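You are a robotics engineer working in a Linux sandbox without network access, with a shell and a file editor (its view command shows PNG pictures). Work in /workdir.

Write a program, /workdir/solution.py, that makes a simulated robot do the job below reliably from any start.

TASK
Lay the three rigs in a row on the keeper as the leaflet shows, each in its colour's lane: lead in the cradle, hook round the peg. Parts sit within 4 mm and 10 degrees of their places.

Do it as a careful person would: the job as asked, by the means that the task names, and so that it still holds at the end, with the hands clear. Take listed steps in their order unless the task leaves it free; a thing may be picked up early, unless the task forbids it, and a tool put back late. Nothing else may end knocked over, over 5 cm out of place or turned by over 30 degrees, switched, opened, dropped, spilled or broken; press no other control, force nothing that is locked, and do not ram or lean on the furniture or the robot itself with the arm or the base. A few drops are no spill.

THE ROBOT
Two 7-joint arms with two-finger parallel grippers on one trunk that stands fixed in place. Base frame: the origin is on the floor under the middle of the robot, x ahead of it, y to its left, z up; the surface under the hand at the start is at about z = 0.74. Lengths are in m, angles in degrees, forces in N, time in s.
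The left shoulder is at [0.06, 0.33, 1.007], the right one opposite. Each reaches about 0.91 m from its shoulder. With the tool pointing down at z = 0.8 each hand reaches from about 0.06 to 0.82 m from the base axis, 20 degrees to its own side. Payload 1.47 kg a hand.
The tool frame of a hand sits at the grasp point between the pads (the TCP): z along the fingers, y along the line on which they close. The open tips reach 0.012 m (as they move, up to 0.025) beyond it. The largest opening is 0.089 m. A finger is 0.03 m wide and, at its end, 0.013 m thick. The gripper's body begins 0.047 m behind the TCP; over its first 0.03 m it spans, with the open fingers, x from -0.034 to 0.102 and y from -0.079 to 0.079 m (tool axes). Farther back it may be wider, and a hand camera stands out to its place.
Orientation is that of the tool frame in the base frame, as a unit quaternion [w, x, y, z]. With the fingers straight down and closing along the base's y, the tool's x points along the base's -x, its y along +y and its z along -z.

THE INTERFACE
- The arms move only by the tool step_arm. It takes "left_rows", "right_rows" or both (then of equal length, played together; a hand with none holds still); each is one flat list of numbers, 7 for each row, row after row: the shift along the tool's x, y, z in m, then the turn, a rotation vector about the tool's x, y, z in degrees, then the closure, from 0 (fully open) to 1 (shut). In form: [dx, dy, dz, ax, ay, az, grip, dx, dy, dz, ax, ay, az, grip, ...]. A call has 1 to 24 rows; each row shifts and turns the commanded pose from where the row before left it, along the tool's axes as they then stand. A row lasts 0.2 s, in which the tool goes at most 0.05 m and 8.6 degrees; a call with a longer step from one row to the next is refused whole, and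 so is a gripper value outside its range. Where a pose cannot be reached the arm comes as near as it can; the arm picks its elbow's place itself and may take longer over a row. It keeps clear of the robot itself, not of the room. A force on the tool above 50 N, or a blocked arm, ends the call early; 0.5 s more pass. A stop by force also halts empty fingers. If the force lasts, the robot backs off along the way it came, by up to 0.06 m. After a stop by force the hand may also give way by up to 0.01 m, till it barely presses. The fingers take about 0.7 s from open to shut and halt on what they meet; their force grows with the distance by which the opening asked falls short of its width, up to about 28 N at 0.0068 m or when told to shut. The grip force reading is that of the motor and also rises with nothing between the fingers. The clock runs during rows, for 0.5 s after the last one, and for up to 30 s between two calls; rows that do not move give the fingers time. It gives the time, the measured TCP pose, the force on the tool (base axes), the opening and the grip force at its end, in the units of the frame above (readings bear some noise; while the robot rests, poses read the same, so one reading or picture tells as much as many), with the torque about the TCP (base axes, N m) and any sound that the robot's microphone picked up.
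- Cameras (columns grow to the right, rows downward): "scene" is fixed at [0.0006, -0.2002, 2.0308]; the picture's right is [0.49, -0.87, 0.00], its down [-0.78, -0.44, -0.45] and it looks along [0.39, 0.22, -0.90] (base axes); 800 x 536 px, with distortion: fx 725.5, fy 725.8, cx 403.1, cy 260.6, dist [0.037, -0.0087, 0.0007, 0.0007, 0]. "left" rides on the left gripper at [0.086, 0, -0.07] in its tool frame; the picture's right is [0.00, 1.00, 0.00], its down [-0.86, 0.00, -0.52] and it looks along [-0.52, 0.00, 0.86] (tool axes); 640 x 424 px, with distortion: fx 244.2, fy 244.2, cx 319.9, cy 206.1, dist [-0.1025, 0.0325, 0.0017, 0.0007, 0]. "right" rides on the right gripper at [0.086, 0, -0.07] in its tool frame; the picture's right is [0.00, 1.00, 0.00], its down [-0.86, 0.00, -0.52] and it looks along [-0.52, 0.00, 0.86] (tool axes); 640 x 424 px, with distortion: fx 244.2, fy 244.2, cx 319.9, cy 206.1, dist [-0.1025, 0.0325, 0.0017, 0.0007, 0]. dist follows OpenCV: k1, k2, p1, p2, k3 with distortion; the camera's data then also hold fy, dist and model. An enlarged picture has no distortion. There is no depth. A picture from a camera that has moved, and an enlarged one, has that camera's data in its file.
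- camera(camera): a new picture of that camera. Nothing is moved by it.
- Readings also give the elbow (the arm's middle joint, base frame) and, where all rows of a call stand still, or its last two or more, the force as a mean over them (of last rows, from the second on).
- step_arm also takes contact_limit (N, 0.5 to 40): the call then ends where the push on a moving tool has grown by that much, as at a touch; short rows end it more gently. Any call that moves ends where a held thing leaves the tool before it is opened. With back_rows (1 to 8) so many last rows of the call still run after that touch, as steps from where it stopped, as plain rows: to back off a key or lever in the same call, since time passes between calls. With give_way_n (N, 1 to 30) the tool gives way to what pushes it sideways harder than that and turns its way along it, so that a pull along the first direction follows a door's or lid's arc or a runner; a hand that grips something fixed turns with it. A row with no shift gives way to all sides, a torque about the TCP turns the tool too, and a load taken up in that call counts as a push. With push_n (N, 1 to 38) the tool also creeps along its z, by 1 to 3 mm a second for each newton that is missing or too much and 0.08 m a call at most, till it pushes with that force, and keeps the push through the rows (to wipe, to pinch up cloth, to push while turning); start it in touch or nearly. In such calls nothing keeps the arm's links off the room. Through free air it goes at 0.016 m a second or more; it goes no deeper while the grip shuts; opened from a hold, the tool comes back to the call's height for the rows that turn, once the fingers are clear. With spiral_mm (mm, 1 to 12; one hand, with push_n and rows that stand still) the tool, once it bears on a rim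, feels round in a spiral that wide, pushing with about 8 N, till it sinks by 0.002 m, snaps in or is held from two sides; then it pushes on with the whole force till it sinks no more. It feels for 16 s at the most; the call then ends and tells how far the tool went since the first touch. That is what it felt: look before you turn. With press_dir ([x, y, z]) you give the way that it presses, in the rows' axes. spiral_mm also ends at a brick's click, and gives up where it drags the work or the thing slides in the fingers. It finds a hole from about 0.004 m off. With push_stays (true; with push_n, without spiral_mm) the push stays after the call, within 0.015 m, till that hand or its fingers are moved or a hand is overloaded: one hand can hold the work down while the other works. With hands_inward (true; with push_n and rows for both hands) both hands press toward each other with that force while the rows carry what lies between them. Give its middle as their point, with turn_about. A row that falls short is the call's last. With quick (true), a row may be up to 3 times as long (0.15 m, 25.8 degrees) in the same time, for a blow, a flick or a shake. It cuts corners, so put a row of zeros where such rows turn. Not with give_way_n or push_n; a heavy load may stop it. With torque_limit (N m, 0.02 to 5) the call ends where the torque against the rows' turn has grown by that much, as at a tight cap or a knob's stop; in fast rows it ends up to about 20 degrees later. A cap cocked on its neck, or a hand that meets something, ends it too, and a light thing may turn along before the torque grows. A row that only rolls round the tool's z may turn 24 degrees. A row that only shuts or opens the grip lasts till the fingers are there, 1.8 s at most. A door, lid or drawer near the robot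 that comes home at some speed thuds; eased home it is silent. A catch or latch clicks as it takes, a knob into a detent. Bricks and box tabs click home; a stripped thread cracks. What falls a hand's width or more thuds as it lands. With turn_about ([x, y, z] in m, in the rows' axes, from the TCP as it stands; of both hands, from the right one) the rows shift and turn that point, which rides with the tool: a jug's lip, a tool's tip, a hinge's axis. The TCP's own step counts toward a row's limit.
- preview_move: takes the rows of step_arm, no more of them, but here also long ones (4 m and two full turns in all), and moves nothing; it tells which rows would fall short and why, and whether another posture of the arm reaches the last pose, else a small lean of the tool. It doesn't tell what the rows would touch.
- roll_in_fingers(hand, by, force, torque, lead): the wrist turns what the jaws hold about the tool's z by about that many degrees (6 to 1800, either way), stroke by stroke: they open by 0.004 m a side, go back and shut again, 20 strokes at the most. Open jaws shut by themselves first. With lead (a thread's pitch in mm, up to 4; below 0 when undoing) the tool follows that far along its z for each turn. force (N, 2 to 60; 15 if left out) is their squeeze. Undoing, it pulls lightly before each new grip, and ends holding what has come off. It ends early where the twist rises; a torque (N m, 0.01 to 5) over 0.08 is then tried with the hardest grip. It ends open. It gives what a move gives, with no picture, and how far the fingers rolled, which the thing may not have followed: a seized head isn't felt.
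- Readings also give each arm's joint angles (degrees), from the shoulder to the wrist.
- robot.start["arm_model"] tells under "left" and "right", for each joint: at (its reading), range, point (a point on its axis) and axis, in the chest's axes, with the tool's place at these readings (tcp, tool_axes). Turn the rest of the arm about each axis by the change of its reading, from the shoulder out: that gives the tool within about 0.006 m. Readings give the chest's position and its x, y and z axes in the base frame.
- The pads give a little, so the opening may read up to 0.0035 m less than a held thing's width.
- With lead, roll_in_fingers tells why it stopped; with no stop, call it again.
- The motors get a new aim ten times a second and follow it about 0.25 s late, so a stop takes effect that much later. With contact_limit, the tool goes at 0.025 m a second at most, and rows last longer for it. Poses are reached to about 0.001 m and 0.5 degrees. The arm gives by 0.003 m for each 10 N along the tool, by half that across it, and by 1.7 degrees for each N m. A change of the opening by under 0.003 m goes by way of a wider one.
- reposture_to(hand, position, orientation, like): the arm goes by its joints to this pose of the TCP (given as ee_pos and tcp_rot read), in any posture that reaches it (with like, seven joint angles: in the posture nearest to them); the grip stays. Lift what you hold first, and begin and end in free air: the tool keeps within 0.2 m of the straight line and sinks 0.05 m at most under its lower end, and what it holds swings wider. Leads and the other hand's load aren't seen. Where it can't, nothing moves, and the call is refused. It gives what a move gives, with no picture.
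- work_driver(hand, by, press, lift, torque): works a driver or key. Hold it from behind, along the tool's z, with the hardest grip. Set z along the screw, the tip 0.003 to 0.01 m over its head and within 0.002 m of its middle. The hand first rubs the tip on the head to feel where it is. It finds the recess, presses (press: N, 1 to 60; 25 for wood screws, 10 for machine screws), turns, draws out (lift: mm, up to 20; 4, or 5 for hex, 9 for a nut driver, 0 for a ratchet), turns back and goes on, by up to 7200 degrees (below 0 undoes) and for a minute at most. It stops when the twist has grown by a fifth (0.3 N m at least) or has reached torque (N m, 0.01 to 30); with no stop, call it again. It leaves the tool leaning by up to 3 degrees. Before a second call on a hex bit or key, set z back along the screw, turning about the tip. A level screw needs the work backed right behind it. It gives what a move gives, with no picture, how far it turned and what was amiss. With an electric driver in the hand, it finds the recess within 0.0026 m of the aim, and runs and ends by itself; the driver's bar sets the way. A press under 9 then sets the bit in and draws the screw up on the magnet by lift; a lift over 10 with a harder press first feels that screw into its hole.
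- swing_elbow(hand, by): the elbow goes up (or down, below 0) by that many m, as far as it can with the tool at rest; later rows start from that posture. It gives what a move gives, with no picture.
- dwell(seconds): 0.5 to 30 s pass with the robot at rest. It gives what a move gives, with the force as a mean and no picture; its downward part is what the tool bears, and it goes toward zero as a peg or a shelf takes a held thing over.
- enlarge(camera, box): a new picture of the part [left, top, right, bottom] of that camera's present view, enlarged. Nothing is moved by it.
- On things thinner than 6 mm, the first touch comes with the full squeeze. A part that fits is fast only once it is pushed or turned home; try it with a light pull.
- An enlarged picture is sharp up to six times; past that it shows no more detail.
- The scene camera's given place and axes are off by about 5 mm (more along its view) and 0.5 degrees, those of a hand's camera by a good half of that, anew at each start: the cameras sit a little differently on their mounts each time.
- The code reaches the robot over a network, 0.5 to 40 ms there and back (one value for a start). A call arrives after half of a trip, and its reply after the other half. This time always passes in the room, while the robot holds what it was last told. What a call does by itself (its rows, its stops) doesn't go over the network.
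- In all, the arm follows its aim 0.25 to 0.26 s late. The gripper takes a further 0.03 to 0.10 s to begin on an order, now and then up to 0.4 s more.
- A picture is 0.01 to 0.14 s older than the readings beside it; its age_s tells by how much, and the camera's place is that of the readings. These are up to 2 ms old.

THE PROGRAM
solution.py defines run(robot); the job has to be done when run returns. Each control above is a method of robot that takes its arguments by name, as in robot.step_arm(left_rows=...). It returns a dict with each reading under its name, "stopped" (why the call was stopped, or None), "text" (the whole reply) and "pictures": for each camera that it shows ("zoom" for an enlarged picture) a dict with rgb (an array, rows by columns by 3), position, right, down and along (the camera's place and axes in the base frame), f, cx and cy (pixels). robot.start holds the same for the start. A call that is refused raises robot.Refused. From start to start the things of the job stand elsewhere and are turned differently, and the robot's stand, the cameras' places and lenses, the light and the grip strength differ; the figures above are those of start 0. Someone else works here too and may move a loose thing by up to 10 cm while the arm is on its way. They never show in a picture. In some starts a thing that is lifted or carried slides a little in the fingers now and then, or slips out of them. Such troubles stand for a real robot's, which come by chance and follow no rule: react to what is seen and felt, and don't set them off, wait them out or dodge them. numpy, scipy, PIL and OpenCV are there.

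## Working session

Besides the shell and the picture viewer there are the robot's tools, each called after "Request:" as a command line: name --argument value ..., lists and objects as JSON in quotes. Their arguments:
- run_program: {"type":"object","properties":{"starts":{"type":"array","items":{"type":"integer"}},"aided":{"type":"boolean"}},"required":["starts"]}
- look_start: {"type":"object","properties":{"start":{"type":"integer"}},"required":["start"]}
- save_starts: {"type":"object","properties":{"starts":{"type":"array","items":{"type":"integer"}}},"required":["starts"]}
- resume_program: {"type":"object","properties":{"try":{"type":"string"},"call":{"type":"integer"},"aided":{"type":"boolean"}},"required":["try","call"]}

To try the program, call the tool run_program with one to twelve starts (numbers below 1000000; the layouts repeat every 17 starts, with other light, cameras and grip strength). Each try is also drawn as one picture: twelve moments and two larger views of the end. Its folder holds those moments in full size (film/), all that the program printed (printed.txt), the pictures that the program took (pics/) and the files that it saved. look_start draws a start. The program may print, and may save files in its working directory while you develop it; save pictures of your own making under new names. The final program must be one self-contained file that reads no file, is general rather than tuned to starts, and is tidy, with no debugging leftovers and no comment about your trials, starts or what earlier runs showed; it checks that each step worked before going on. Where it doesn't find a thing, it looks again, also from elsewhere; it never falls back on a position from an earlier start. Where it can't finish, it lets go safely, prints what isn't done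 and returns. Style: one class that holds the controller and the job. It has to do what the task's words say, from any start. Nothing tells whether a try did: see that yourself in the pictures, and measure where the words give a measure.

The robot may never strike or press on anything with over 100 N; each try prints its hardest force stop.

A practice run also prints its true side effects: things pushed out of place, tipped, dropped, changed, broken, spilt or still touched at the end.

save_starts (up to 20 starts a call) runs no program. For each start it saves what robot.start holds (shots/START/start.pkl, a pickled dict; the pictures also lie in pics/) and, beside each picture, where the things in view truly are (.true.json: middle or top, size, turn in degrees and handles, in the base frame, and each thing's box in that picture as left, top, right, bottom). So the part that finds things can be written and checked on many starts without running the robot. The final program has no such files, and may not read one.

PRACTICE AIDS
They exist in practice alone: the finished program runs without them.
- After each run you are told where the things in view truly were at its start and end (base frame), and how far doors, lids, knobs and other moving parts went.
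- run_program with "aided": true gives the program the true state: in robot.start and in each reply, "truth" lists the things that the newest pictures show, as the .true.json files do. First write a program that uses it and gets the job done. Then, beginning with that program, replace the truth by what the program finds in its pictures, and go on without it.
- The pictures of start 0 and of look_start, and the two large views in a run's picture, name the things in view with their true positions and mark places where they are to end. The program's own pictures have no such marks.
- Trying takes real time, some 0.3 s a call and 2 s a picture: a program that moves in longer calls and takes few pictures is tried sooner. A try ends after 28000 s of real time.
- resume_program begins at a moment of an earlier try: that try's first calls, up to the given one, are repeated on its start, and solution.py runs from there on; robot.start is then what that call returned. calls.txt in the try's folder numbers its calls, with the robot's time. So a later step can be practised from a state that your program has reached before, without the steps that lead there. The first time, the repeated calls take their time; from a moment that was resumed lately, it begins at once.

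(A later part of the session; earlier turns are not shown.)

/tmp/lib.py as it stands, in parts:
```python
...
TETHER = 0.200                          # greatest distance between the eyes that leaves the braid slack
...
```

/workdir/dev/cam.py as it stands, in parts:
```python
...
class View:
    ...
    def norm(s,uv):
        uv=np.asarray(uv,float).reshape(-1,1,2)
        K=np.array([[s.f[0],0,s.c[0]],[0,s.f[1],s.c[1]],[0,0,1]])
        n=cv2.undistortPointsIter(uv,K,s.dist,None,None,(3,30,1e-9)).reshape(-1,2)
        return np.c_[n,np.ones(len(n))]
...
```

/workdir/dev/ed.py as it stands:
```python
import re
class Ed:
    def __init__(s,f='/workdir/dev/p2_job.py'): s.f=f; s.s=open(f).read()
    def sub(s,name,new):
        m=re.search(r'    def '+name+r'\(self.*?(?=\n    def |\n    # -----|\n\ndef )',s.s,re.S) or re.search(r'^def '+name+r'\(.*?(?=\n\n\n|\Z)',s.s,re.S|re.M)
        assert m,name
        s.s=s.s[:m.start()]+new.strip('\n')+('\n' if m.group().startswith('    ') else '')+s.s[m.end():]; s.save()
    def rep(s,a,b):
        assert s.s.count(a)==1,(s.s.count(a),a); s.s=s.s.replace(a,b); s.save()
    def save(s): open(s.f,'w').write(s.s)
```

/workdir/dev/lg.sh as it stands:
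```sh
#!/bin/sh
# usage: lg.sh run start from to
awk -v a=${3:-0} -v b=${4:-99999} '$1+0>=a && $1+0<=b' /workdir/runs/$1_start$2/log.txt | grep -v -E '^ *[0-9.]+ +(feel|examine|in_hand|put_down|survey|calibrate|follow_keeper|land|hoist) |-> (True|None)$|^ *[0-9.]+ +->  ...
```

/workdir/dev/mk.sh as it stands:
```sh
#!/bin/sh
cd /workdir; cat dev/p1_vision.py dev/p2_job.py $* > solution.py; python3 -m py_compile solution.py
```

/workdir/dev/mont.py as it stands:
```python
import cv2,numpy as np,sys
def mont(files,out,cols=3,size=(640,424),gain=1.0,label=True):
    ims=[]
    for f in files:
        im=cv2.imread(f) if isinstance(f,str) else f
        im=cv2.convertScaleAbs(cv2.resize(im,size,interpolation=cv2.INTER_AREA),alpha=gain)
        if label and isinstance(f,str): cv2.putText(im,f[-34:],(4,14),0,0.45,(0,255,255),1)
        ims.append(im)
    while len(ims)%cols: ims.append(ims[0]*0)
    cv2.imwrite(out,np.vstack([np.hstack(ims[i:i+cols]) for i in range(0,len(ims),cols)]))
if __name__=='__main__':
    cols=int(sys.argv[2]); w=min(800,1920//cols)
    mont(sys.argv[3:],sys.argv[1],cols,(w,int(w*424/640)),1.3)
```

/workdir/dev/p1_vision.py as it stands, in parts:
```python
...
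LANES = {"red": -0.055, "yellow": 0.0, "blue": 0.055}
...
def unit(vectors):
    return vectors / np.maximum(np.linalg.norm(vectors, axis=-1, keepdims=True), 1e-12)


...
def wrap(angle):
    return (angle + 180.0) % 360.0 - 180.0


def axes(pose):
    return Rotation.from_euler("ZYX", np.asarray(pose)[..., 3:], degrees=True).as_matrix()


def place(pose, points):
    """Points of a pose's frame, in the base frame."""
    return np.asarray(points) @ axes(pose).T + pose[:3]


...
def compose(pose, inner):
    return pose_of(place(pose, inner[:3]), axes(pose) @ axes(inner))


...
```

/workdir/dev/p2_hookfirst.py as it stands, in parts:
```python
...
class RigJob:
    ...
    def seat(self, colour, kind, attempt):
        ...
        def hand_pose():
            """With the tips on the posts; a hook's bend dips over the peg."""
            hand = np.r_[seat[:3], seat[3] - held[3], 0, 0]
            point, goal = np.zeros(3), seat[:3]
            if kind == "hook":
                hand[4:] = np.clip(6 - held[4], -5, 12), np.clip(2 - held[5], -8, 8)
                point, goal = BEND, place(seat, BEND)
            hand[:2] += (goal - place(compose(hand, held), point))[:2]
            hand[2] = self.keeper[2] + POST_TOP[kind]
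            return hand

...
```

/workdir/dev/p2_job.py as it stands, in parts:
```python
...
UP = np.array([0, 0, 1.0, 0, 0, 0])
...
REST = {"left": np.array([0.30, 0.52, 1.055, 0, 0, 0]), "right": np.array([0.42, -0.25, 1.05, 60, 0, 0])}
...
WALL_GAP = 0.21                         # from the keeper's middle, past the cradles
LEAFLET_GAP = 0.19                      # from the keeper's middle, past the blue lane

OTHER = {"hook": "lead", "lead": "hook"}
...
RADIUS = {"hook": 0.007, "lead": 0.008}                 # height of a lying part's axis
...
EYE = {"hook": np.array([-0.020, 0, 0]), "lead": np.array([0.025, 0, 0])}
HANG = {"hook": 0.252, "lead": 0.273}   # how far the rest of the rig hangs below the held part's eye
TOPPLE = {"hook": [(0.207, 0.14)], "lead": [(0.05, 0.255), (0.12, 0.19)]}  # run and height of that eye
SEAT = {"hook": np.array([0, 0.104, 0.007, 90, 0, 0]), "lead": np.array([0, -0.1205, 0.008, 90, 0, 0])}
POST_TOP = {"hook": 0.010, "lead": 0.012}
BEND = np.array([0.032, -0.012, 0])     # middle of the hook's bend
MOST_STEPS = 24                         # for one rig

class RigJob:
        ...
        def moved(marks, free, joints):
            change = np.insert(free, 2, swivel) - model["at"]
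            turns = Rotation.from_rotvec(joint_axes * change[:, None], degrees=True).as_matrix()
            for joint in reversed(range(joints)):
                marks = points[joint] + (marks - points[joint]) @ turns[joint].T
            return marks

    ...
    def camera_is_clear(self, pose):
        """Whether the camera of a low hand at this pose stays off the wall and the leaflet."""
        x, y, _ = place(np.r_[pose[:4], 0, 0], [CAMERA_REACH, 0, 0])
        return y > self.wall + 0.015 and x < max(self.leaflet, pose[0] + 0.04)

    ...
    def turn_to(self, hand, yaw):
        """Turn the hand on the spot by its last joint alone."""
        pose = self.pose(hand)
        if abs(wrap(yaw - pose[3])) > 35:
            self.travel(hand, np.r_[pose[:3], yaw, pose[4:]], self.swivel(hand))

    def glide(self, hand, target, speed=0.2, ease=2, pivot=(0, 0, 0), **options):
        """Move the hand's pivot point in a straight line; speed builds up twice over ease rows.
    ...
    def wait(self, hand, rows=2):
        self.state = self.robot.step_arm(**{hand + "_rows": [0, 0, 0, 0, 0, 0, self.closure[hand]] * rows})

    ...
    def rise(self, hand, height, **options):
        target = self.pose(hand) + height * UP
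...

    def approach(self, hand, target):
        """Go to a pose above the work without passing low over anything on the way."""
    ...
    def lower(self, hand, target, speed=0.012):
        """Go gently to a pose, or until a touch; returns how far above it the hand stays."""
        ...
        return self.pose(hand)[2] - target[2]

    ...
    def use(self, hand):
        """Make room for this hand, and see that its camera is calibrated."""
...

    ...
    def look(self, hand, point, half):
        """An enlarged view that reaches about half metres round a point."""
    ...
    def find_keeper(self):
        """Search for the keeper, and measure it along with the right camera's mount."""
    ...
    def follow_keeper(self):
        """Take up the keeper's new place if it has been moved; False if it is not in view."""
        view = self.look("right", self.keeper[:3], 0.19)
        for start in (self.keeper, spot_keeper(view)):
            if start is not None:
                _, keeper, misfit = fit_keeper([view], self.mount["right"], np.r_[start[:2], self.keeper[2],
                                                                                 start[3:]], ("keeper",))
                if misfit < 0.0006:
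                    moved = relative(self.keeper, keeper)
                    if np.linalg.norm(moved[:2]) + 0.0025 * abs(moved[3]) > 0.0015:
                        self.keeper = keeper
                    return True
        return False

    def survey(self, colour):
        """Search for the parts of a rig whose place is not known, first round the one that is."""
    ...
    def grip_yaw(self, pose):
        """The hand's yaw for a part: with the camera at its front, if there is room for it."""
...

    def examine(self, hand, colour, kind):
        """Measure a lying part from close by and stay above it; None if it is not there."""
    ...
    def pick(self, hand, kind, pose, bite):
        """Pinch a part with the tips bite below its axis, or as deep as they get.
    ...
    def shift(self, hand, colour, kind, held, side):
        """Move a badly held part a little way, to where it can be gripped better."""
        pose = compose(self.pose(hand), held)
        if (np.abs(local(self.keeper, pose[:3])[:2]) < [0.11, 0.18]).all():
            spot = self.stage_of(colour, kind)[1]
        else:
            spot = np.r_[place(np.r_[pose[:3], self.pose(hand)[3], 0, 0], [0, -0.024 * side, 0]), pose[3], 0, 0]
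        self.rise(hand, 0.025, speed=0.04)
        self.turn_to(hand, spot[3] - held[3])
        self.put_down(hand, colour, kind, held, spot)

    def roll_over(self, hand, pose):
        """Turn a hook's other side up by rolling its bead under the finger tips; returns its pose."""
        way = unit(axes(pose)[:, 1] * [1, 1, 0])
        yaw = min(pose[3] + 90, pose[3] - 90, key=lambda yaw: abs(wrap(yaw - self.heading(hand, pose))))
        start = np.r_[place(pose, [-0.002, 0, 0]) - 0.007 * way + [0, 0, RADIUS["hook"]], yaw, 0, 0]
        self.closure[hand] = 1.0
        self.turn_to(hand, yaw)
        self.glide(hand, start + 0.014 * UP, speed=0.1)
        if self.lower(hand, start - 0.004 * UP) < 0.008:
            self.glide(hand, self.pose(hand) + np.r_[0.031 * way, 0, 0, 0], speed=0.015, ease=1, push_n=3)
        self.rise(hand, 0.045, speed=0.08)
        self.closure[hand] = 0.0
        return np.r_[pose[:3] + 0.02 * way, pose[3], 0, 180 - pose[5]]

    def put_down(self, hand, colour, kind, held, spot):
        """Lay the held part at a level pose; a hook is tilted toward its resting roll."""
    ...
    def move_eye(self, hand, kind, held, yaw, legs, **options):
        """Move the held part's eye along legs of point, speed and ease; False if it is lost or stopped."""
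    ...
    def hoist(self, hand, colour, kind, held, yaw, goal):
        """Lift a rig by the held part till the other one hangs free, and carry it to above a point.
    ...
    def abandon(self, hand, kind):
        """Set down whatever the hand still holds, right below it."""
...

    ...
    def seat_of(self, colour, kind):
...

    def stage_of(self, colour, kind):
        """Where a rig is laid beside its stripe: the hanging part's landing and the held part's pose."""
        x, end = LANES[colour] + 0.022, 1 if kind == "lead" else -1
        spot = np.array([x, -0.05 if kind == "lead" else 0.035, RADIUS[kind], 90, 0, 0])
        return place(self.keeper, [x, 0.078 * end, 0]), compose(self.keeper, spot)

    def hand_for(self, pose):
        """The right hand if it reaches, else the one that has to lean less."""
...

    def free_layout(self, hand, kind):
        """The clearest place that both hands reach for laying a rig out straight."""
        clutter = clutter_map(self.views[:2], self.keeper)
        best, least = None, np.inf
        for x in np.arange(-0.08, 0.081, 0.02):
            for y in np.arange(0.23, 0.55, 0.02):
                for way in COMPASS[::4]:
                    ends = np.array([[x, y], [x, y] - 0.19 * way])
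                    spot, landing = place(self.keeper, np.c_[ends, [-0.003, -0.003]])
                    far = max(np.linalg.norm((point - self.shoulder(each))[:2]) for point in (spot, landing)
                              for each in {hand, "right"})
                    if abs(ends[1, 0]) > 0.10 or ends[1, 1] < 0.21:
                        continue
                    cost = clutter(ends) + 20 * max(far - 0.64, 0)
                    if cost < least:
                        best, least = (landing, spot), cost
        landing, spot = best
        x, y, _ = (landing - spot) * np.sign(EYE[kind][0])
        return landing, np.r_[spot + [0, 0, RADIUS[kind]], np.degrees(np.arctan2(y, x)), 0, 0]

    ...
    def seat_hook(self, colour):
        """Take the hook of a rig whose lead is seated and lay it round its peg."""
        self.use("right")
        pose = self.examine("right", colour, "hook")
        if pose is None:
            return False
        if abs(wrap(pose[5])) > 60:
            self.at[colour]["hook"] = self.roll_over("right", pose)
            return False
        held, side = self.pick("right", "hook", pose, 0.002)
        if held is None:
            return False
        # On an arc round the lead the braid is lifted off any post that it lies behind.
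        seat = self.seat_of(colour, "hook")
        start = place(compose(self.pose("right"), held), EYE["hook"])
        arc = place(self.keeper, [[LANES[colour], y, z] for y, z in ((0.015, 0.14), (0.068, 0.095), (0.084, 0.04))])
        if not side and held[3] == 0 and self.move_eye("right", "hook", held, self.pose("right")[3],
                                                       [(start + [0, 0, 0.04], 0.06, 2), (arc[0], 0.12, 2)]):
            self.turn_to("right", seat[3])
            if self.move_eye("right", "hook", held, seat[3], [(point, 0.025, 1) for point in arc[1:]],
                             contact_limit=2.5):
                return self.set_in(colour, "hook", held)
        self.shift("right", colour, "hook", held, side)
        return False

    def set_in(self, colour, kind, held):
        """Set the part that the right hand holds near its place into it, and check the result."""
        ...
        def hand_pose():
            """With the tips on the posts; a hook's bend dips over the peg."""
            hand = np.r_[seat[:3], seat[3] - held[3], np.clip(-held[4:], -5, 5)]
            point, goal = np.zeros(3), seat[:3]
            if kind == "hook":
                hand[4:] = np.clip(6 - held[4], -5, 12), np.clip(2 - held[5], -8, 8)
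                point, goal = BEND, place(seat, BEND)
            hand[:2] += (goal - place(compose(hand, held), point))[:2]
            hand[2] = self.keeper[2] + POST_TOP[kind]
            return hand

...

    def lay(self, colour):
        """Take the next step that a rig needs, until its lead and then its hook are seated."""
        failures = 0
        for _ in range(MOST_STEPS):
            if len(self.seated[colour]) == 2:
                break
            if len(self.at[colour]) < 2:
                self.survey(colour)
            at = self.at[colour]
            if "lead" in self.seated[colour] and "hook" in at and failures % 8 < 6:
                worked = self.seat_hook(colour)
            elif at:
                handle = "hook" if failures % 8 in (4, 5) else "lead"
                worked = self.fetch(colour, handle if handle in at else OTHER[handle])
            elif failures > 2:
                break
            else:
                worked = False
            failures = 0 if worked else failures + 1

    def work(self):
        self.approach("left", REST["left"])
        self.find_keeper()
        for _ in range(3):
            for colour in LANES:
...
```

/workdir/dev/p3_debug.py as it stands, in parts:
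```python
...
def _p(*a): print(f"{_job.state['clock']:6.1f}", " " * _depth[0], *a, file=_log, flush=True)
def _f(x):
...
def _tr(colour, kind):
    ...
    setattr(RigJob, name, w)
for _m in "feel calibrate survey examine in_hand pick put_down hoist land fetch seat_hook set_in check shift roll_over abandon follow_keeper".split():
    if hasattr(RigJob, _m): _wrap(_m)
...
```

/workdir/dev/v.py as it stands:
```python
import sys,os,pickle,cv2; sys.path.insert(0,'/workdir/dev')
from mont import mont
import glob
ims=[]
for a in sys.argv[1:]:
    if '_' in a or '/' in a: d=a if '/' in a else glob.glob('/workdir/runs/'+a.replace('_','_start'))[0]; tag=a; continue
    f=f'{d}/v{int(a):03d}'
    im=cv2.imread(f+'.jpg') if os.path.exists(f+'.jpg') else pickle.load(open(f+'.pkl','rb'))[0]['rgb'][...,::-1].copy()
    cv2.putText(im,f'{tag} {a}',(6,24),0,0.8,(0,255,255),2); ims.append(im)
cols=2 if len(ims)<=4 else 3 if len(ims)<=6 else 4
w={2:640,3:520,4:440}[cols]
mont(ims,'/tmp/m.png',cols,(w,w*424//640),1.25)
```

View /tmp/m.png

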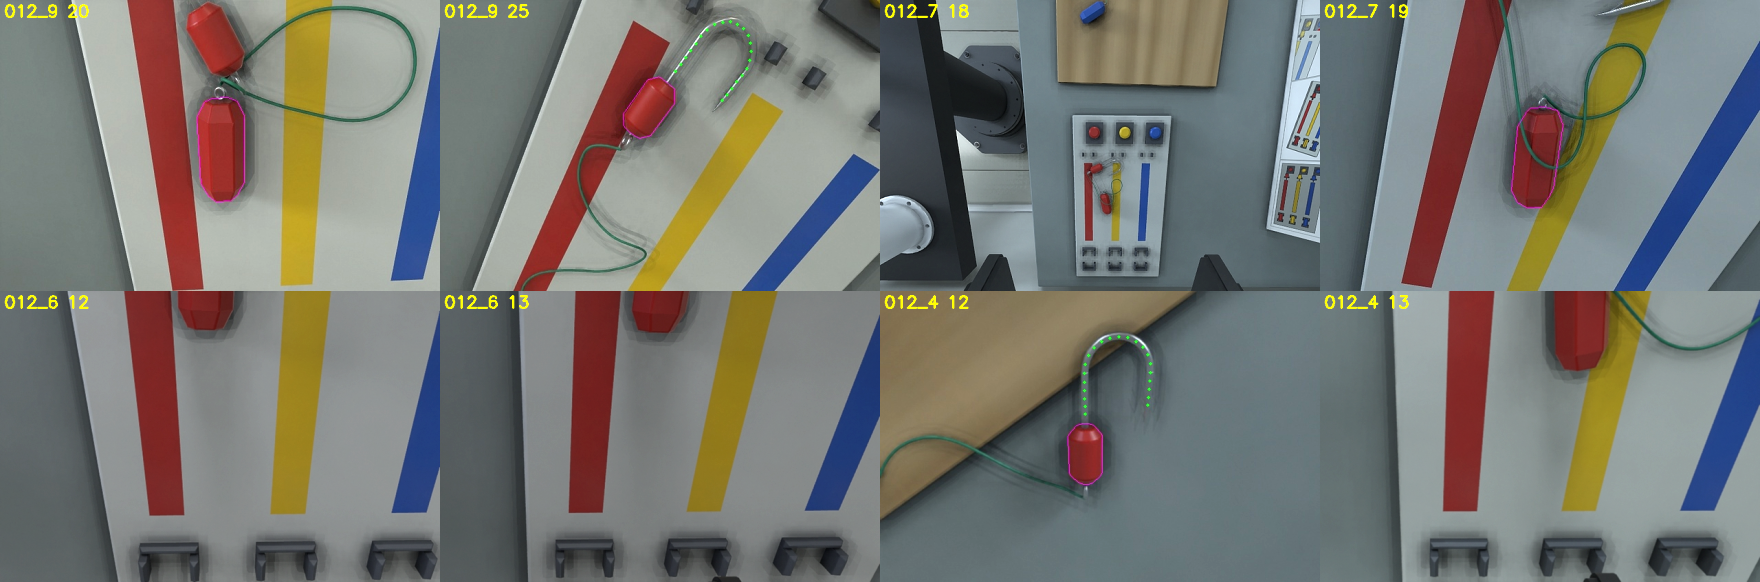

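```bash
cd /workdir; cp dev/p2_job.py dev/p2_leadfirst.py; python3 - <<'E'
import sys; sys.path.insert(0,'dev')
from ed import Ed
e=Ed()
e.rep('LEAFLET_GAP = 0.19 ','LEAFLET_GAP = 0.25 ')
e.rep('np.array([0, -0.1205, 0.008, 90, 0, 0])}','np.array([0, -0.119, 0.008, 90, 0, 0])}')
e.rep('''MOST_STEPS = 24 ''','''TETHER = 0.195                          # greatest distance between the eyes that leaves the braid slack
TABLE = -0.012                          # in the keeper's frame
LANDING = {"lead": np.array([0.14, -0.13, TABLE]), "hook": np.array([0.16, 0.10, TABLE])}
STAGE = {"lead": {colour: np.array([0.145, -0.08, TABLE + 0.008, 90, 0, 0]) for colour in LANES},
         "hook": {"red": np.array([0.026, 0.03, 0.007, 80, 0, 0]),
                  "yellow": np.array([0.028, 0.03, 0.007, 80, 0, 0]),
                  "blue": np.array([0.14, 0.07, TABLE + 0.007, 80, 0, 0])}}
MOST_STEPS = 30 ''')
e.rep("abs(moved[3]) > 0.0015:","abs(moved[3]) > 0.003:")
e.sub('roll_over','''
    def roll_on(self, hand, kind, pose):
        """Roll a part under the finger tips, a lead onto its next flat and a hook onto its other side.

        Returns its new pose.
        """
        way = unit(axes(pose)[:, 1] * [1, 1, 0])
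        yaw, back, stroke = self.grip_yaw(pose), 0.0, 0.016
        if kind == "hook":
            yaw, back, stroke = pose[3] + 90, 0.007, 0.031
            yaw = min(yaw, yaw + 180, key=lambda yaw: abs(wrap(yaw - self.heading(hand, pose)))
                      + 180 * (not self.camera_is_clear(np.r_[pose[:3], yaw, 0, 0])))
        elif way @ (pose - self.keeper)[:3] < 0:
            way = -way
        start = np.r_[place(pose, [-0.002, 0, 0]) - back * way + [0, 0, RADIUS[kind]], yaw, 0, 0]
        self.closure[hand] = 1.0
        self.turn_to(hand, yaw)
        self.glide(hand, start + 0.014 * UP, speed=0.1)
        if self.lower(hand, start - 0.004 * UP) < 0.008:
            self.glide(hand, self.pose(hand) + np.r_[stroke * way, 0, 0, 0], speed=0.012, ease=1, push_n=3)
        self.rise(hand, 0.045, speed=0.08)
        self.closure[hand] = 0.0
        return np.r_[pose[:3] + 0.6 * stroke * way, pose[3], 0, 180 - pose[5] if kind == "hook" else 0]
''')
e.sub('land','''
    def land(self, hand, colour, kind, held, landing, way):
        """Lay the hanging part down on a point so that it falls the given way."""
        route = [(landing - 0.008 * way + [0, 0, HANG[kind] + 0.008], 0.06, 5)]
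        route += [(landing + run * way + [0, 0, height], 0.06, 2) for run, height in TOPPLE[kind]]
        if not self.move_eye(hand, kind, held, self.pose(hand)[3], route):
            return False
        heading = np.degrees(np.arctan2(way[1], way[0])) + 180 * (kind == "lead")
        self.at[colour][OTHER[kind]] = np.r_[landing + 0.04 * way + [0, 0, 0.007], heading, 0, 0]
        return True
''')
e.sub('stage_of','''
    def stage_of(self, colour, kind):
        """Where a part waits within the braid's reach of its place."""
        return compose(self.keeper, STAGE[kind][colour])
''')
e.rep("spot = self.stage_of(colour, kind)[1]","spot = self.stage_of(colour, kind)")
e.rep("return landing, np.r_[spot + [0, 0, RADIUS[kind]],","return landing, unit(spot - landing), np.r_[spot + [0, 0, RADIUS[kind]],")
e.sub('fetch','''
    def layout(self, hand, colour, kind):
        """Where a carried rig is laid: the hanging part's landing, the way it falls and the held part's pose."""
        if hand == "left":
            return self.free_layout(hand, kind)
        way = axes(self.keeper)[:, 1] * (1 if kind == "hook" else -1)
        return place(self.keeper, LANDING[OTHER[kind]]), way, self.stage_of(colour, kind)

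    def fetch(self, colour, kind):
        """Bring a rig by one part to the keeper, or with the left hand to within the right one's reach."""
        hand = self.hand_for(self.at[colour][kind])
        self.use(hand)
        pose = self.examine(hand, colour, kind)
        held, side = (None, 0) if pose is None else self.pick(hand, kind, pose, 0.004)
        if held is None:
            return False
        if side:
            self.seated[colour] = set()
            self.shift(hand, colour, kind, held, side)
            return False
        landing, way, spot = self.layout(hand, colour, kind)
        yaw = self.keeper[3] + 90 if hand == "right" else spot[3] - held[3]
        carried = self.hoist(hand, colour, kind, held, yaw, landing)
        if carried and hand == "right":
            self.follow_keeper()
            landing, way, spot = self.layout(hand, colour, kind)
        eye = place(spot, EYE[kind])
        if not (carried and self.land(hand, colour, kind, held, landing, way)
                and self.move_eye(hand, kind, held, yaw, [(eye + [0.02, 0, 0.08], 0.08, 2)])):
            self.abandon(hand, kind)
            return False
        self.turn_to(hand, spot[3] - held[3])
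        self.put_down(hand, colour, kind, held, spot)
        return kind in self.at[colour]

    def seat_lead(self, colour):
        """Take the lead of a rig that lies near the keeper and lay it in its cradle."""
        self.use("right")
        pose = self.examine("right", colour, "lead")
        if pose is None:
            return False
        held, side = self.pick("right", "lead", pose, 0.003)
        if held is None:
            return False
        # Carried high, the lead keeps the braid off the cradles.
        seat = self.seat_of(colour, "lead")
        start, goal = (place(each, EYE["lead"]) for each in (compose(self.pose("right"), held), seat))
        top = (start + goal + place(self.at[colour]["hook"], EYE["hook"])) / 3 + [0, 0, 0.11]
        if not side and held[3] == 0 and self.move_eye("right", "lead", held, self.pose("right")[3],
                                                       [(start + [0, 0, 0.04], 0.06, 2), (top, 0.1, 2)]):
            self.turn_to("right", seat[3])
            if self.move_eye("right", "lead", held, seat[3], [(goal + [0, 0.01, 0.05], 0.08, 2)]):
                return self.set_in(colour, "lead", held)
        self.shift("right", colour, "lead", held, side)
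        return False
''')
e.rep('self.roll_over("right", pose)','self.roll_on("right", "hook", pose)')
e.rep("hand = np.r_[seat[:3], seat[3] - held[3], np.clip(-held[4:], -5, 5)]","hand = np.r_[seat[:3], seat[3] - held[3], 0, 0]")
e.sub('lay','''
    def lay(self, colour):
        """Take the next step that a rig needs, until its lead and then its hook are seated."""
        failures = 0
        for _ in range(MOST_STEPS):
            if len(self.seated[colour]) == 2:
                break
            if len(self.at[colour]) < 2:
                self.survey(colour)
            at, cradle = self.at[colour], place(self.seat_of(colour, "lead"), EYE["lead"])
            near = len(at) == 2 and np.linalg.norm(place(at["hook"], EYE["hook"]) - cradle) < TETHER
            if "lead" in self.seated[colour] and "hook" in at and failures < 6:
                worked = self.seat_hook(colour)
            elif near and failures < 4:
                worked = self.seat_lead(colour)
            elif at:
                handle = "hook" if failures % 7 < 5 else "lead"
                worked = self.fetch(colour, handle if handle in at else OTHER[handle])
            elif failures > 2:
                break
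            else:
                worked = False
            failures = 0 if worked else failures + 1
''')
E
sed -i 's/shift roll_over abandon/shift roll_on seat_lead abandon/' dev/p3_debug.py
cat > dev/p5_exp.py <<'E'
CAP = 420
def TEST(j):
    j.approach("left", REST["left"]); j.find_keeper()
    j.survey("red"); j.fetch("red", "hook")
    for i in range(5):
        p = j.examine("right", "red", "lead")
        if p is None: j.survey("red"); continue
        v = j.look("right", place(p, [0.023, 0, 0]), 0.012); _p("RING", v.n, _f(p), _tr("red", "lead"))
        if i < 4: j.at["red"]["lead"] = j.roll_on("right", "lead", p); _p("after", _f(j.pose("right")))
    j.seat_lead("red")
    for i in range(5):
        p = j.examine("right", "red", "hook") if "hook" in j.at["red"] else None
        if p is None: j.survey("red"); continue
        if i < 4: j.at["red"]["hook"] = j.roll_on("right", "hook", p)
E
dev/mk.sh dev/p3_debug.py dev/p5_exp.py
```

```text
(no output)
```

Request:
run_program --starts '[7,5]' --aided true

```text
start 7: the program ran to its end; ended at 278 s after 206 calls; force stops 0; side effects: none; picture: runs/015_start7/film.png
truly, at the start (base frame, m): red beaded hook middle [0.541, 0.171, 0.754], turned -140.0 degrees; red lead weight middle [0.596, 0.085, 0.757], turned -20.0 degrees; yellow beaded hook middle [0.342, 0.203, 0.745], turned 134.0 degrees; yellow lead weight middle [0.439, 0.095, 0.757], turned -145.0 degrees; blue beaded hook middle [0.464, 0.178, 0.754], turned -36.0 degrees; blue lead weight middle [0.46, 0.04, 0.757], turned -151.0 degrees; rig keeper middle [0.51, -0.28, 0.753], turned -90.0 degrees; yellow rig braid middle [0.385, 0.159, 0.745]; blue rig braid middle [0.51, 0.097, 0.75]; rig parts board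 middle [0.539, 0.097, 0.747], turned -91.0 degrees; red rig braid middle [0.558, 0.11, 0.75]
truly, at the end (base frame, m): red beaded hook middle [0.559, -0.217, 0.757], turned -142.0 degrees; red lead weight middle [0.447, -0.398, 0.76], turned -90.0 degrees; yellow beaded hook middle [0.342, 0.203, 0.745], turned 134.0 degrees; yellow lead weight middle [0.439, 0.095, 0.757], turned -145.0 degrees; blue beaded hook middle [0.463, 0.178, 0.754], turned -37.0 degrees; blue lead weight middle [0.46, 0.04, 0.757], turned -151.0 degrees; rig keeper middle [0.51, -0.28, 0.753], turned -90.0 degrees; red rig braid middle [0.502, -0.314, 0.754]; blue rig braid middle [0.51, 0.097, 0.75]; rig parts board middle [0.539, 0.097, 0.747], turned -91.0 degrees; rig leaflet middle [0.901, -0.118, 0.873], turned -86.0 degrees; yellow rig braid middle [0.385, 0.159, 0.745]
t 278.0 pics 41 {'red': ['lead'], 'yellow': [], 'blue': []}

start 5: the program ran to its end; ended at 273 s after 200 calls; force stops 0; side effects: none; picture: runs/015_start5/film.png
truly, at the start (base frame, m): red beaded hook middle [0.378, 0.147, 0.754], turned 139.0 degrees; red lead weight middle [0.451, 0.034, 0.757], turned 177.0 degrees; yellow beaded hook middle [0.349, 0.243, 0.745], turned 1.0 degrees; yellow lead weight middle [0.526, 0.132, 0.748], turned -119.0 degrees; blue beaded hook middle [0.287, 0.153, 0.754], turned 73.0 degrees; blue lead weight middle [0.354, 0.017, 0.758], turned 129.0 degrees; rig parts board middle [0.339, 0.065, 0.747], turned -89.0 degrees; red rig braid middle [0.409, 0.095, 0.75]; blue rig braid middle [0.334, 0.087, 0.75]; yellow rig braid middle [0.466, 0.207, 0.743]; rig leaflet middle [0.722, -0.117, 0.873], turned -98.0 degrees; rig keeper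 middle [0.36, -0.33, 0.753], turned -90.0 degrees
truly, at the end (base frame, m): red beaded hook middle [0.338, -0.285, 0.757], turned -96.0 degrees; red lead weight middle [0.297, -0.448, 0.76], turned -90.0 degrees; yellow beaded hook middle [0.349, 0.243, 0.745], turned 1.0 degrees; yellow lead weight middle [0.526, 0.132, 0.748], turned -119.0 degrees; blue beaded hook middle [0.287, 0.153, 0.754], turned 73.0 degrees; blue lead weight middle [0.354, 0.017, 0.758], turned 129.0 degrees; rig keeper middle [0.36, -0.33, 0.753], turned -90.0 degrees; red rig braid middle [0.349, -0.374, 0.753]; rig parts board middle [0.339, 0.065, 0.747], turned -89.0 degrees; blue rig braid middle [0.335, 0.087, 0.75]; rig leaflet middle [0.722, -0.117, 0.873], turned -98.0 degrees
t 272.7 pics 41 {'red': ['lead'], 'yellow': [], 'blue': []}
```

```bash
cd /workdir; W=125 dev/lg.sh 015 7 30 | grep -v "^[0-9]* keeper\|after\|roll_on"; echo; W=125 dev/lg.sh 015 5 30 | grep  "RING\|hook \[.*TRUE"
```

```text
33 -> {'hook': '[.5244 .1704 .7566 39.9 1.4 12.0]', 'lead': '[.5970 .0850 .7581 159.0 -3.7 -3.8]'}
33 fetch red hook
41 fit [9, 10] red hook [.5253 .1711 .7559 39.8 -1.2 14.4] m0.12 w1.00 TRUE [.5259 0.17 .754 ] 40 t13
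41 pick hook
46 fol touch [.5256 .1716 .7527 39.9 -0.7 6.9] off [0.5 0.1 0.8] F [0.2, -0.7, 0.3] w .0276 J3 2.5 cr .000
48 -> [-.0005 .0000 .0031 0.0 -0.5 7.3] 0
67 follow_keeper
83 fol touch [.5286 -.2486 .7561 80.0 0.5 6.9] off [ 0.4 0.2 12.4] F [0.0, 1.1, 0.2] w .0138 J3 -29.4 cr .000
95 fit [12, 13] red lead [.6475 -.3832 .7479 72.9 -2.4 3.5] m0.17 w1.00 TRUE [ .649 -.381 .748] 72 t120
96 RING 14 [.6475 -.3832 .7479 72.9 -2.4 3.5] TRUE [ .649 -.381 .748] 72 t120
99 fol touch [.6469 -.3854 .7550 72.8 0.2 -0.0] off [-0. -0.3 3.2] F [0.0, -0.3, 0.4] w 0.0 J3 -24.9 cr .008
107 fit [15, 16] red lead [.6589 -.3864 .7469 250.5 -0.6 -2.1] m0.14 w1.00 TRUE [ 0.66 -.385 .748] 70 t120
108 RING 17 [.6589 -.3864 .7469 70.5 0.6 2.1] TRUE [ 0.66 -.385 .748] 70 t120
112 fol touch [.6586 -.3884 .7556 70.6 0.2 -0.0] off [ 0.4 -0.1 4.7] F [-0.3, -0.4, -0.2] w .0004 J3 -24.5 cr .010
120 fit [18, 19] red lead [.6715 -.3907 .7465 70.2 0.6 1.9] m0.14 w1.00 TRUE [ .673 -.389 .748] 70 t120
121 RING 20 [.6715 -.3907 .7465 70.2 0.6 1.9] TRUE [ .673 -.389 .748] 70 t120
125 fol touch [.6705 -.3941 .7551 69.9 -0.3 0.1] off [-0.3 -1.5 4.6] F [-0.1, -0.4, 1.2] w 0.0 J3 -23.3 cr .016
133 fit [21, 22] red lead [.6845 -.3942 .7474 72.1 -0.4 3.0] m0.16 w1.00 TRUE [ .686 -.392 .748] 72 t120
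134 RING 23 [.6845 -.3942 .7474 72.1 -0.4 3.0] TRUE [ .686 -.392 .748] 72 t120
137 fol touch [.6842 -.3956 .7554 72.5 0.1 -0.2] off [0.3 0.6 4. ] F [-0.1, 0.1, 0.3] w .0001 J3 -22.3 cr .019
146 fit [24, 25] red lead [.6967 -.3988 .7474 71.8 -0.5 3.0] m0.15 w1.00 TRUE [ .698 -.397 .748] 72 t120
147 RING 26 [.6967 -.3988 .7474 71.8 -0.5 3.0] TRUE [ .698 -.397 .748] 72 t120
147 seat_lead red
151 fit [27, 28] red lead [.6969 -.3985 .7476 71.8 -0.7 2.3] m0.15 w1.00 TRUE [ .698 -.397 .748] 72 t120
151 pick lead
157 -> [-.0001 .0000 .0030 0.0 -0.4 -0.2] 0
164 set_in red lead [-.0001 .0000 .0030 0.0 -0.4 -0.2]
166 fit [29] red lead [.4472 -.3980 .7848 89.6 -2.8 -0.6] m0.37 w1.00 TRUE [ .448 -.396 .785] 90 t118
171 fol touch [.4481 -.3978 .7640 90.3 0.0 0.0] off [0.4 0.8 1.1] F [-0.4, -0.4, 0.1] w .0185 J3 -27.8 cr .048
174 check red lead
178 fol None [.4773 -.3691 .8834 89.7 -0.0 -0.2] off [-0.2 -0.9 -0.6] F [-0.3, -0.6, 0.3] w .0888 J3 -25.1 cr .066
181 fit [30, 31] red lead [.4468 -.3993 .7610 269.8 0.6 -8.1] m0.12 w1.00 TRUE [ .447 -.398 0.76 ] 90 t126
193 fit [32, 33] red hook [.5331 -.2253 .7567 62.4 -21.6 -60.1] m0.45 w0.42 TRUE [ .534 -.2256 .757 ] 58 t14
193 fit [32, 33] red hook [.5332 -.2244 .7588 59.0 -0.4 -40.4] m0.29 w0.74 TRUE [ .534 -.2256 .757 ] 58 t14
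193 fit [32, 33] red hook [.5332 -.2247 .7580 58.8 1.1 14.3] m0.25 w0.79 TRUE [ .534 -.2256 .757 ] 58 t14
193 fit [33] red hook [.5331 -.2247 .7589 59.7 -4.8 16.3] m0.27 w0.86 TRUE [ .534 -.2256 .757 ] 58 t14
193 fit [33] red hook [.5331 -.2249 .7574 58.7 4.1 -38.3] m0.25 w0.84 TRUE [ .534 -.2256 .757 ] 58 t14
203 fol touch [.5380 -.2295 .7649 -30.2 -0.0 -0.1] off [-0.2 0.2 3.2] F [0.2, -0.1, 1.1] w 0.0 J3 -18.2 cr .000
216 fit [34, 35] red hook [.5186 -.2187 .7578 58.2 -5.7 179.7] m0.31 w0.46 TRUE [ .5196 -.2186 .768 ] 58 t105
216 fit [34, 35] red hook [.5187 -.2187 .7577 57.7 -2.9 -107.9] m0.36 w0.81 TRUE [ .5196 -.2186 .768 ] 58 t105
216 fit [34, 35] red hook [.5186 -.2188 .7576 58.0 -5.4 181.2] m0.32 w0.47 TRUE [ .5196 -.2186 .768 ] 58 t105
216 fit [35] red hook [.5184 -.2187 .7573 57.4 -6.2 177.6] m0.27 w0.49 TRUE [ .5196 -.2186 .768 ] 58 t105
216 fit [35] red hook [.5176 -.2206 .7520 57.3 18.4 -78.8] m0.25 w0.71 TRUE [ .5196 -.2186 .768 ] 58 t105
223 fol touch [.5110 -.2175 .7650 -31.9 0.0 0.1] off [-0.2 0.1 4.4] F [0.2, 0.6, 0.2] w 0.0 J3 -3.3 cr .012
236 fit [36, 37] red hook [.5343 -.2228 .7570 54.8 -0.0 299.3] m0.27 w0.51 TRUE [ .5356 -.2226 .757 ] 54 t14
236 fit [36, 37] red hook [.5345 -.2223 .7581 55.7 -2.4 14.3] m0.26 w0.82 TRUE [ .5356 -.2226 .757 ] 54 t14
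236 fit [36, 37] red hook [.5345 -.2223 .7580 55.7 -2.5 14.3] m0.26 w0.82 TRUE [ .5356 -.2226 .757 ] 54 t14
236 fit [37] red hook [.5347 -.2218 .7596 55.5 -6.5 16.1] m0.29 w0.86 TRUE [ .5356 -.2226 .757 ] 54 t14
236 fit [37] red hook [.5350 -.2214 .7611 55.7 -10.1 19.0] m0.27 w0.91 TRUE [ .5356 -.2226 .757 ] 54 t14
244 fol touch [.5398 -.2276 .7648 -34.4 -0.2 -0.4] off [ 0.3 -0.4 2.4] F [-0.1, 0.5, 0.1] w .0002 J3 -23.5 cr .000
257 fit [38, 39] red hook [.5223 -.2136 .7601 58.3 -0.6 174.3] m0.93 w0.33 TRUE [ .5229 -.2152 .768 ] 44 t105
257 fit [38, 39] red hook [.5222 -.2156 .7571 45.5 -6.1 -106.8] m0.31 w0.72 TRUE [ .5229 -.2152 .768 ] 44 t105
257 fit [38, 39] red hook [.5223 -.2147 .7596 45.6 -17.3 149.1] m0.34 w0.38 TRUE [ .5229 -.2152 .768 ] 44 t105
257 fit [39] red hook [.5222 -.2150 .7585 45.3 -13.5 158.1] m0.21 w0.50 TRUE [ .5229 -.2152 .768 ] 44 t105
257 fit [39] red hook [.5216 -.2166 .7536 40.9 22.9 -122.8] m0.35 w0.69 TRUE [ .5229 -.2152 .768 ] 44 t105
264 fol touch [.5142 -.2142 .7647 135.3 -0.1 0.1] off [-0.3 -0.1 4.8] F [-0.5, 1.2, 0.3] w 0.0 J3 -3.6 cr .010
278 fit [40, 41] red hook [.5426 -.2175 .7574 40.0 -9.2 287.8] m0.21 w0.37 TRUE [ .5439 -.2175 .757 ] 38 t14
278 fit [40, 41] red hook [.5429 -.2171 .7580 39.1 -1.2 17.2] m0.22 w0.81 TRUE [ .5439 -.2175 .757 ] 38 t14
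278 fit [40, 41] red hook [.5429 -.2171 .7580 39.1 -1.2 17.1] m0.22 w0.80 TRUE [ .5439 -.2175 .757 ] 38 t14
278 fit [41] red hook [.5432 -.2168 .7590 39.0 -3.9 19.1] m0.21 w0.89 TRUE [ .5439 -.2175 .757 ] 38 t14
278 fit [41] red hook [.5433 -.2167 .7594 39.0 -5.0 19.9] m0.20 w0.89 TRUE [ .5439 -.2175 .757 ] 38 t14

44 fit [9, 10] red hook [.3737 .1611 .7555 318.3 -0.2 13.5] m0.15 w1.00 TRUE [.3747 .1618 .754 ] -41 t13
99 RING 14 [.4867 -.4363 .7475 107.6 1.1 -0.3] TRUE [ .486 -.432 .748] 108 t120
112 RING 17 [.5009 -.4325 .7466 106.7 2.9 -2.6] TRUE [ 0.5 -.428 .748] 108 t120
125 RING 20 [.5130 -.4284 .7477 106.2 1.0 -0.1] TRUE [ .513 -.425 .748] 107 t120
138 RING 23 [.5260 -.4253 .7478 105.6 1.0 -1.7] TRUE [ .526 -.422 .748] 106 t120
151 RING 26 [.5368 -.4230 .7476 104.8 1.2 -2.1] TRUE [ .536 -.419 .748] 105 t120
190 fit [32, 33] red hook [.3776 -.2999 .7589 78.7 0.1 13.6] m0.19 w0.95 TRUE [ .3779 -.2983 .757 ] 79 t14
210 fit [34, 35] red hook [.3634 -.2966 .7612 83.7 -16.6 160.9] m0.38 w0.07 TRUE [ .3638 -.2954 .768 ] 78 t105
210 fit [34, 35] red hook [.3638 -.2976 .7581 78.7 -5.2 -93.3] m0.24 w0.61 TRUE [ .3638 -.2954 .768 ] 78 t105
210 fit [34, 35] red hook [.3636 -.2970 .7595 78.0 -6.0 175.4] m0.27 w0.31 TRUE [ .3638 -.2954 .768 ] 78 t105
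210 fit [35] red hook [.3636 -.2973 .7585 78.4 -1.9 175.1] m0.19 w0.42 TRUE [ .3638 -.2954 .768 ] 78 t105
210 fit [35] red hook [.3635 -.2986 .7546 78.7 13.7 -76.9] m0.13 w0.84 TRUE [ .3638 -.2954 .768 ] 78 t105
231 fit [36, 37] red hook [.3436 -.3115 .7575 79.9 -4.4 260.7] m0.25 w0.32 TRUE [ .3434 -.3097 .757 ] 79 t166
231 fit [36, 37] red hook [.3435 -.3107 .7587 78.9 0.6 162.6] m0.29 w0.86 TRUE [ .3434 -.3097 .757 ] 79 t166
251 fit [38, 39] red hook [.3585 -.3145 .7571 78.4 2.9 25.2] m0.30 w0.32 TRUE [ .3583 -.3123 .768 ] 79 t68
251 fit [38, 39] red hook [.3585 -.3141 .7579 78.6 1.2 -68.0] m0.30 w0.82 TRUE [ .3583 -.3123 .768 ] 79 t68
251 fit [38, 39] red hook [.3567 -.3160 .7544 318.6 -23.1 74.6] m2.64 w0.45 TRUE [ .3583 -.3123 .768 ] 79 t68
251 fit [39] red hook [.3574 -.3134 .7599 337.5 -52.0 55.3] m1.94 w0.24 TRUE [ .3583 -.3123 .768 ] 79 t68
251 fit [39] red hook [.3582 -.3152 .7549 79.1 8.9 62.8] m0.22 w0.91 TRUE [ .3583 -.3123 .768 ] 79 t68
272 fit [40, 41] red hook [.3462 -.3006 .7567 84.1 18.7 123.2] m0.39 w0.22 TRUE [ .3456 -.2981 .757 ] 84 t166
272 fit [40, 41] red hook [.3459 -.2996 .7588 83.8 1.6 166.7] m0.29 w0.86 TRUE [ .3456 -.2981 .757 ] 84 t166
```

```bash
cd /workdir; cat > dev/p5_exp.py <<'E'
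CAP = 520
def TEST(j):
    j.approach("left", REST["left"]); j.find_keeper()
    c = "red" if j.keeper[0] > 0.45 else "blue"
    j.survey(c); p = j.examine("right", c, "hook"); held, _ = j.pick("right", "hook", p, 0.004)
    landing, way, spot = j.layout("right", c, "hook"); landing = landing + [0, 0.05, 0]
    j.hoist("right", c, "hook", held, 90, landing)
    for yaw in (90, 90, 120, 150, 150, 180, 60, 30, 30, 0, 90, 60, 120):
        if not j.move_eye("right", "hook", held, yaw, [(landing + [0, 0, 0.30], 0.06, 5)]): break
        j.wait("right", 10)
        o = []
        for k in range(3):
            v = j.look("right", landing + [0, 0, 0.065], 0.02); t = _truth.get(c + " lead weight"); o.append((v.n, t["yaw"], t["tilt"]))
        j.land("right", c, "hook", held, landing, way)
        j.move_eye("right", "hook", held, 90, [(landing + 0.12 * way + [0, 0, 0.12], 0.08, 2)])
        v = j.look("right", landing + 0.05 * way, 0.03); _p("LAND", yaw, o, v.n, _tr(c, "lead"), landing)
        j.move_eye("right", "hook", held, 90, [(landing + 0.03 * way + [0, 0, 0.19], 0.1, 2), (landing + [0, 0, 0.30], 0.05, 5)])
    j.land("right", c, "hook", held, landing, way); j.put_down("right", c, "hook", held, spot)
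E
dev/mk.sh dev/p3_debug.py dev/p5_exp.py
```

```text
(no output)
```

Request:
run_program --starts '[7,5]' --aided true

```text
start 7: the program ran to its end; ended at 455 s after 257 calls; force stops 0; side effects: none; picture: runs/016_start7/film.png
truly, at the start (base frame, m): red beaded hook middle [0.541, 0.171, 0.754], turned -140.0 degrees; red lead weight middle [0.596, 0.085, 0.757], turned -20.0 degrees; yellow beaded hook middle [0.342, 0.203, 0.745], turned 134.0 degrees; yellow lead weight middle [0.439, 0.095, 0.757], turned -145.0 degrees; blue beaded hook middle [0.464, 0.178, 0.754], turned -36.0 degrees; blue lead weight middle [0.46, 0.04, 0.757], turned -151.0 degrees; rig keeper middle [0.51, -0.28, 0.753], turned -90.0 degrees; yellow rig braid middle [0.385, 0.159, 0.745]; blue rig braid middle [0.51, 0.097, 0.75]; rig parts board middle [0.539, 0.097, 0.747], turned -91.0 degrees; red rig braid middle [0.558, 0.11, 0.75]
truly, at the end (base frame, m): red beaded hook middle [0.54, -0.239, 0.757], turned -102.0 degrees; red lead weight middle [0.66, -0.329, 0.748], turned -114.0 degrees; yellow beaded hook middle [0.342, 0.203, 0.745], turned 134.0 degrees; yellow lead weight middle [0.439, 0.095, 0.757], turned -145.0 degrees; blue beaded hook middle [0.464, 0.178, 0.754], turned -36.0 degrees; blue lead weight middle [0.46, 0.04, 0.757], turned -151.0 degrees; rig keeper middle [0.51, -0.28, 0.753], turned -90.0 degrees; red rig braid middle [0.604, -0.255, 0.748]; blue rig braid middle [0.51, 0.097, 0.75]; rig parts board middle [0.539, 0.097, 0.747], turned -91.0 degrees; rig leaflet middle [0.901, -0.118, 0.873], turned -86.0 degrees; yellow rig braid middle [0.385, 0.159, 0.745]
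t 455.2 pics 62 {'red': [], 'yellow': [], 'blue': []}

start 5: the program ran to its end; ended at 461 s after 254 calls; force stops 0; side effects: none; picture: runs/016_start5/film.png
truly, at the start (base frame, m): red beaded hook middle [0.378, 0.147, 0.754], turned 139.0 degrees; red lead weight middle [0.451, 0.034, 0.757], turned 177.0 degrees; yellow beaded hook middle [0.349, 0.243, 0.745], turned 1.0 degrees; yellow lead weight middle [0.526, 0.132, 0.748], turned -119.0 degrees; blue beaded hook middle [0.287, 0.153, 0.754], turned 73.0 degrees; blue lead weight middle [0.354, 0.017, 0.758], turned 129.0 degrees; rig parts board middle [0.339, 0.065, 0.747], turned -89.0 degrees; red rig braid middle [0.409, 0.095, 0.75]; blue rig braid middle [0.334, 0.087, 0.75]; yellow rig braid middle [0.466, 0.207, 0.743]; rig leaflet middle [0.722, -0.117, 0.873], turned -98.0 degrees; rig keeper middle [0.36, -0.33, 0.753], turned -90.0 degrees
truly, at the end (base frame, m): red beaded hook middle [0.378, 0.147, 0.754], turned 139.0 degrees; red lead weight middle [0.451, 0.034, 0.757], turned 177.0 degrees; yellow beaded hook middle [0.349, 0.243, 0.745], turned 1.0 degrees; yellow lead weight middle [0.526, 0.132, 0.748], turned -119.0 degrees; blue beaded hook middle [0.504, -0.251, 0.745], turned -108.0 degrees; blue lead weight middle [0.498, -0.377, 0.748], turned -96.0 degrees; blue rig braid middle [0.488, -0.28, 0.741]; rig keeper middle [0.36, -0.33, 0.753], turned -90.0 degrees; rig leaflet middle [0.722, -0.117, 0.873], turned -98.0 degrees; rig parts board middle [0.339, 0.065, 0.747], turned -89.0 degrees; red rig braid middle [0.409, 0.095, 0.75]
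t 460.6 pics 62 {'red': [], 'yellow': [], 'blue': []}
```

```bash
cd /workdir; for s in 7 5; do W=170 dev/lg.sh 016 $s 30 | grep  "LAND\|left the\|Error\|-> \[.*\] 0"; done
```

```text
47 -> [-.0002 .0000 .0029 0.0 -0.5 6.7] 0
85 LAND 90 [(11, -158.0, 94), (12, -156.0, 93), (13, -151.0, 92)] 14 TRUE [ .643 -.333 .748] 74 t60 [ .6417 -.3601 .7398]
111 LAND 90 [(15, -149.0, 90), (16, 64.0, 90), (17, 67.0, 90)] 18 TRUE [ .649 -.329 .748] 76 t60 [ .6417 -.3601 .7398]
137 LAND 120 [(19, 84.0, 91), (20, 88.0, 91), (21, 93.0, 90)] 22 TRUE [ .648 -.328 .748] 79 t60 [ .6417 -.3601 .7398]
165 LAND 150 [(23, -105.0, 90), (24, -92.0, 90), (25, -105.0, 90)] 26 TRUE [ .647 -0.33 .748] 81 t60 [ .6417 -.3601 .7398]
192 LAND 150 [(27, -74.0, 90), (28, -80.0, 89), (29, 93.0, 90)] 30 TRUE [ .662 -.327 .748] 74 t120 [ .6417 -.3601 .7398]
241 LAND 180 [(31, 9.0, 89), (32, 52.0, 90), (33, 67.0, 90)] 34 TRUE [ .644 -.346 .763] 29 t90 [ .6417 -.3601 .7398]
267 LAND 60 [(35, -81.0, 90), (36, -81.0, 90), (37, -81.0, 90)] 38 TRUE [ .653 -0.33 .748] 69 t120 [ .6417 -.3601 .7398]
295 LAND 30 [(39, -103.0, 90), (40, -94.0, 90), (41, 81.0, 90)] 42 TRUE [ .653 -.332 .748] 66 t120 [ .6417 -.3601 .7398]
322 LAND 30 [(43, 40.0, 90), (44, -106.0, 91), (45, 72.0, 90)] 46 TRUE [ .653 -0.33 .748] 64 t120 [ .6417 -.3601 .7398]
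351 LAND 0 [(47, -118.0, 90), (48, -113.0, 90), (49, 64.0, 90)] 50 TRUE [ 0.65 -.332 .748] 71 t120 [ .6417 -.3601 .7398]
377 LAND 90 [(51, 76.0, 90), (52, 73.0, 90), (53, 73.0, 90)] 54 TRUE [ .652 -.327 .748] 71 t120 [ .6417 -.3601 .7398]
403 LAND 60 [(55, -120.0, 90), (56, -114.0, 91), (57, 69.0, 90)] 58 TRUE [ .653 -.332 .748] 71 t120 [ .6417 -.3601 .7398]
430 LAND 120 [(59, 95.0, 90), (60, -176.0, 90), (61, -105.0, 90)] 62 TRUE [ .654 -.328 .748] 69 t120 [ .6417 -.3601 .7398]
52 -> [-.0007 .0000 .0031 0.0 -2.6 6.9] 0
91 LAND 90 [(11, 35.0, 90), (12, -69.0, 90), (13, -39.0, 88)] 14 TRUE [ .499 -.385 .748] 88 t120 [ .4925 -.4114 .7398]
117 LAND 90 [(15, 15.0, 88), (16, 86.0, 89), (17, 174.0, 91)] 18 TRUE [ .491 -.396 .763] 62 t90 [ .4925 -.4114 .7398]
143 LAND 120 [(19, 172.0, 90), (20, 172.0, 90), (21, 172.0, 90)] 22 TRUE [ .496 -.376 .748] 87 t120 [ .4925 -.4114 .7398]
171 LAND 150 [(23, -81.0, 90), (24, -100.0, 90), (25, -83.0, 90)] 26 TRUE [ .496 -.378 .748] 87 t120 [ .4925 -.4114 .7398]
200 LAND 150 [(27, -66.0, 90), (28, -91.0, 90), (29, -85.0, 90)] 30 TRUE [ .495 -.375 .748] 84 t120 [ .4925 -.4114 .7398]
247 LAND 180 [(31, 23.0, 90), (32, 23.0, 90), (33, 23.0, 90)] 34 TRUE [ .498 -.371 .748] 84 t120 [ .4925 -.4114 .7398]
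273 LAND 60 [(35, -116.0, 90), (36, 81.0, 90), (37, 81.0, 90)] 38 TRUE [ .492 -.381 .748] 85 t120 [ .4925 -.4114 .7398]
301 LAND 30 [(39, 81.0, 87), (40, 80.0, 88), (41, 77.0, 90)] 42 TRUE [ .493 -.381 .748] 83 t120 [ .4925 -.4114 .7398]
329 LAND 30 [(43, 86.0, 89), (44, 85.0, 90), (45, -94.0, 91)] 46 TRUE [ .494 -.375 .748] 84 t120 [ .4925 -.4114 .7398]
358 LAND 0 [(47, 72.0, 90), (48, -107.0, 91), (49, 73.0, 89)] 50 TRUE [ .494 -.373 .748] 85 t120 [ .4925 -.4114 .7398]
383 LAND 90 [(51, -107.0, 92), (52, 75.0, 89), (53, 76.0, 89)] 54 TRUE [ .496 -.372 .748] 83 t120 [ .4925 -.4114 .7398]
410 LAND 60 [(55, 87.0, 90), (56, 80.0, 86), (57, 78.0, 89)] 58 TRUE [ .495 -.379 .748] 85 t120 [ .4925 -.4114 .7398]
436 LAND 120 [(59, -93.0, 91), (60, 87.0, 89), (61, 87.0, 89)] 62 TRUE [ .495 -.382 .748] 84 t120 [ .4925 -.4114 .7398]
```

```bash
cd /workdir; python3 dev/v.py 016_7 14 30 11 016_5 22 015_7 14 17 015_5 14 17
```

```text
(no output)
```

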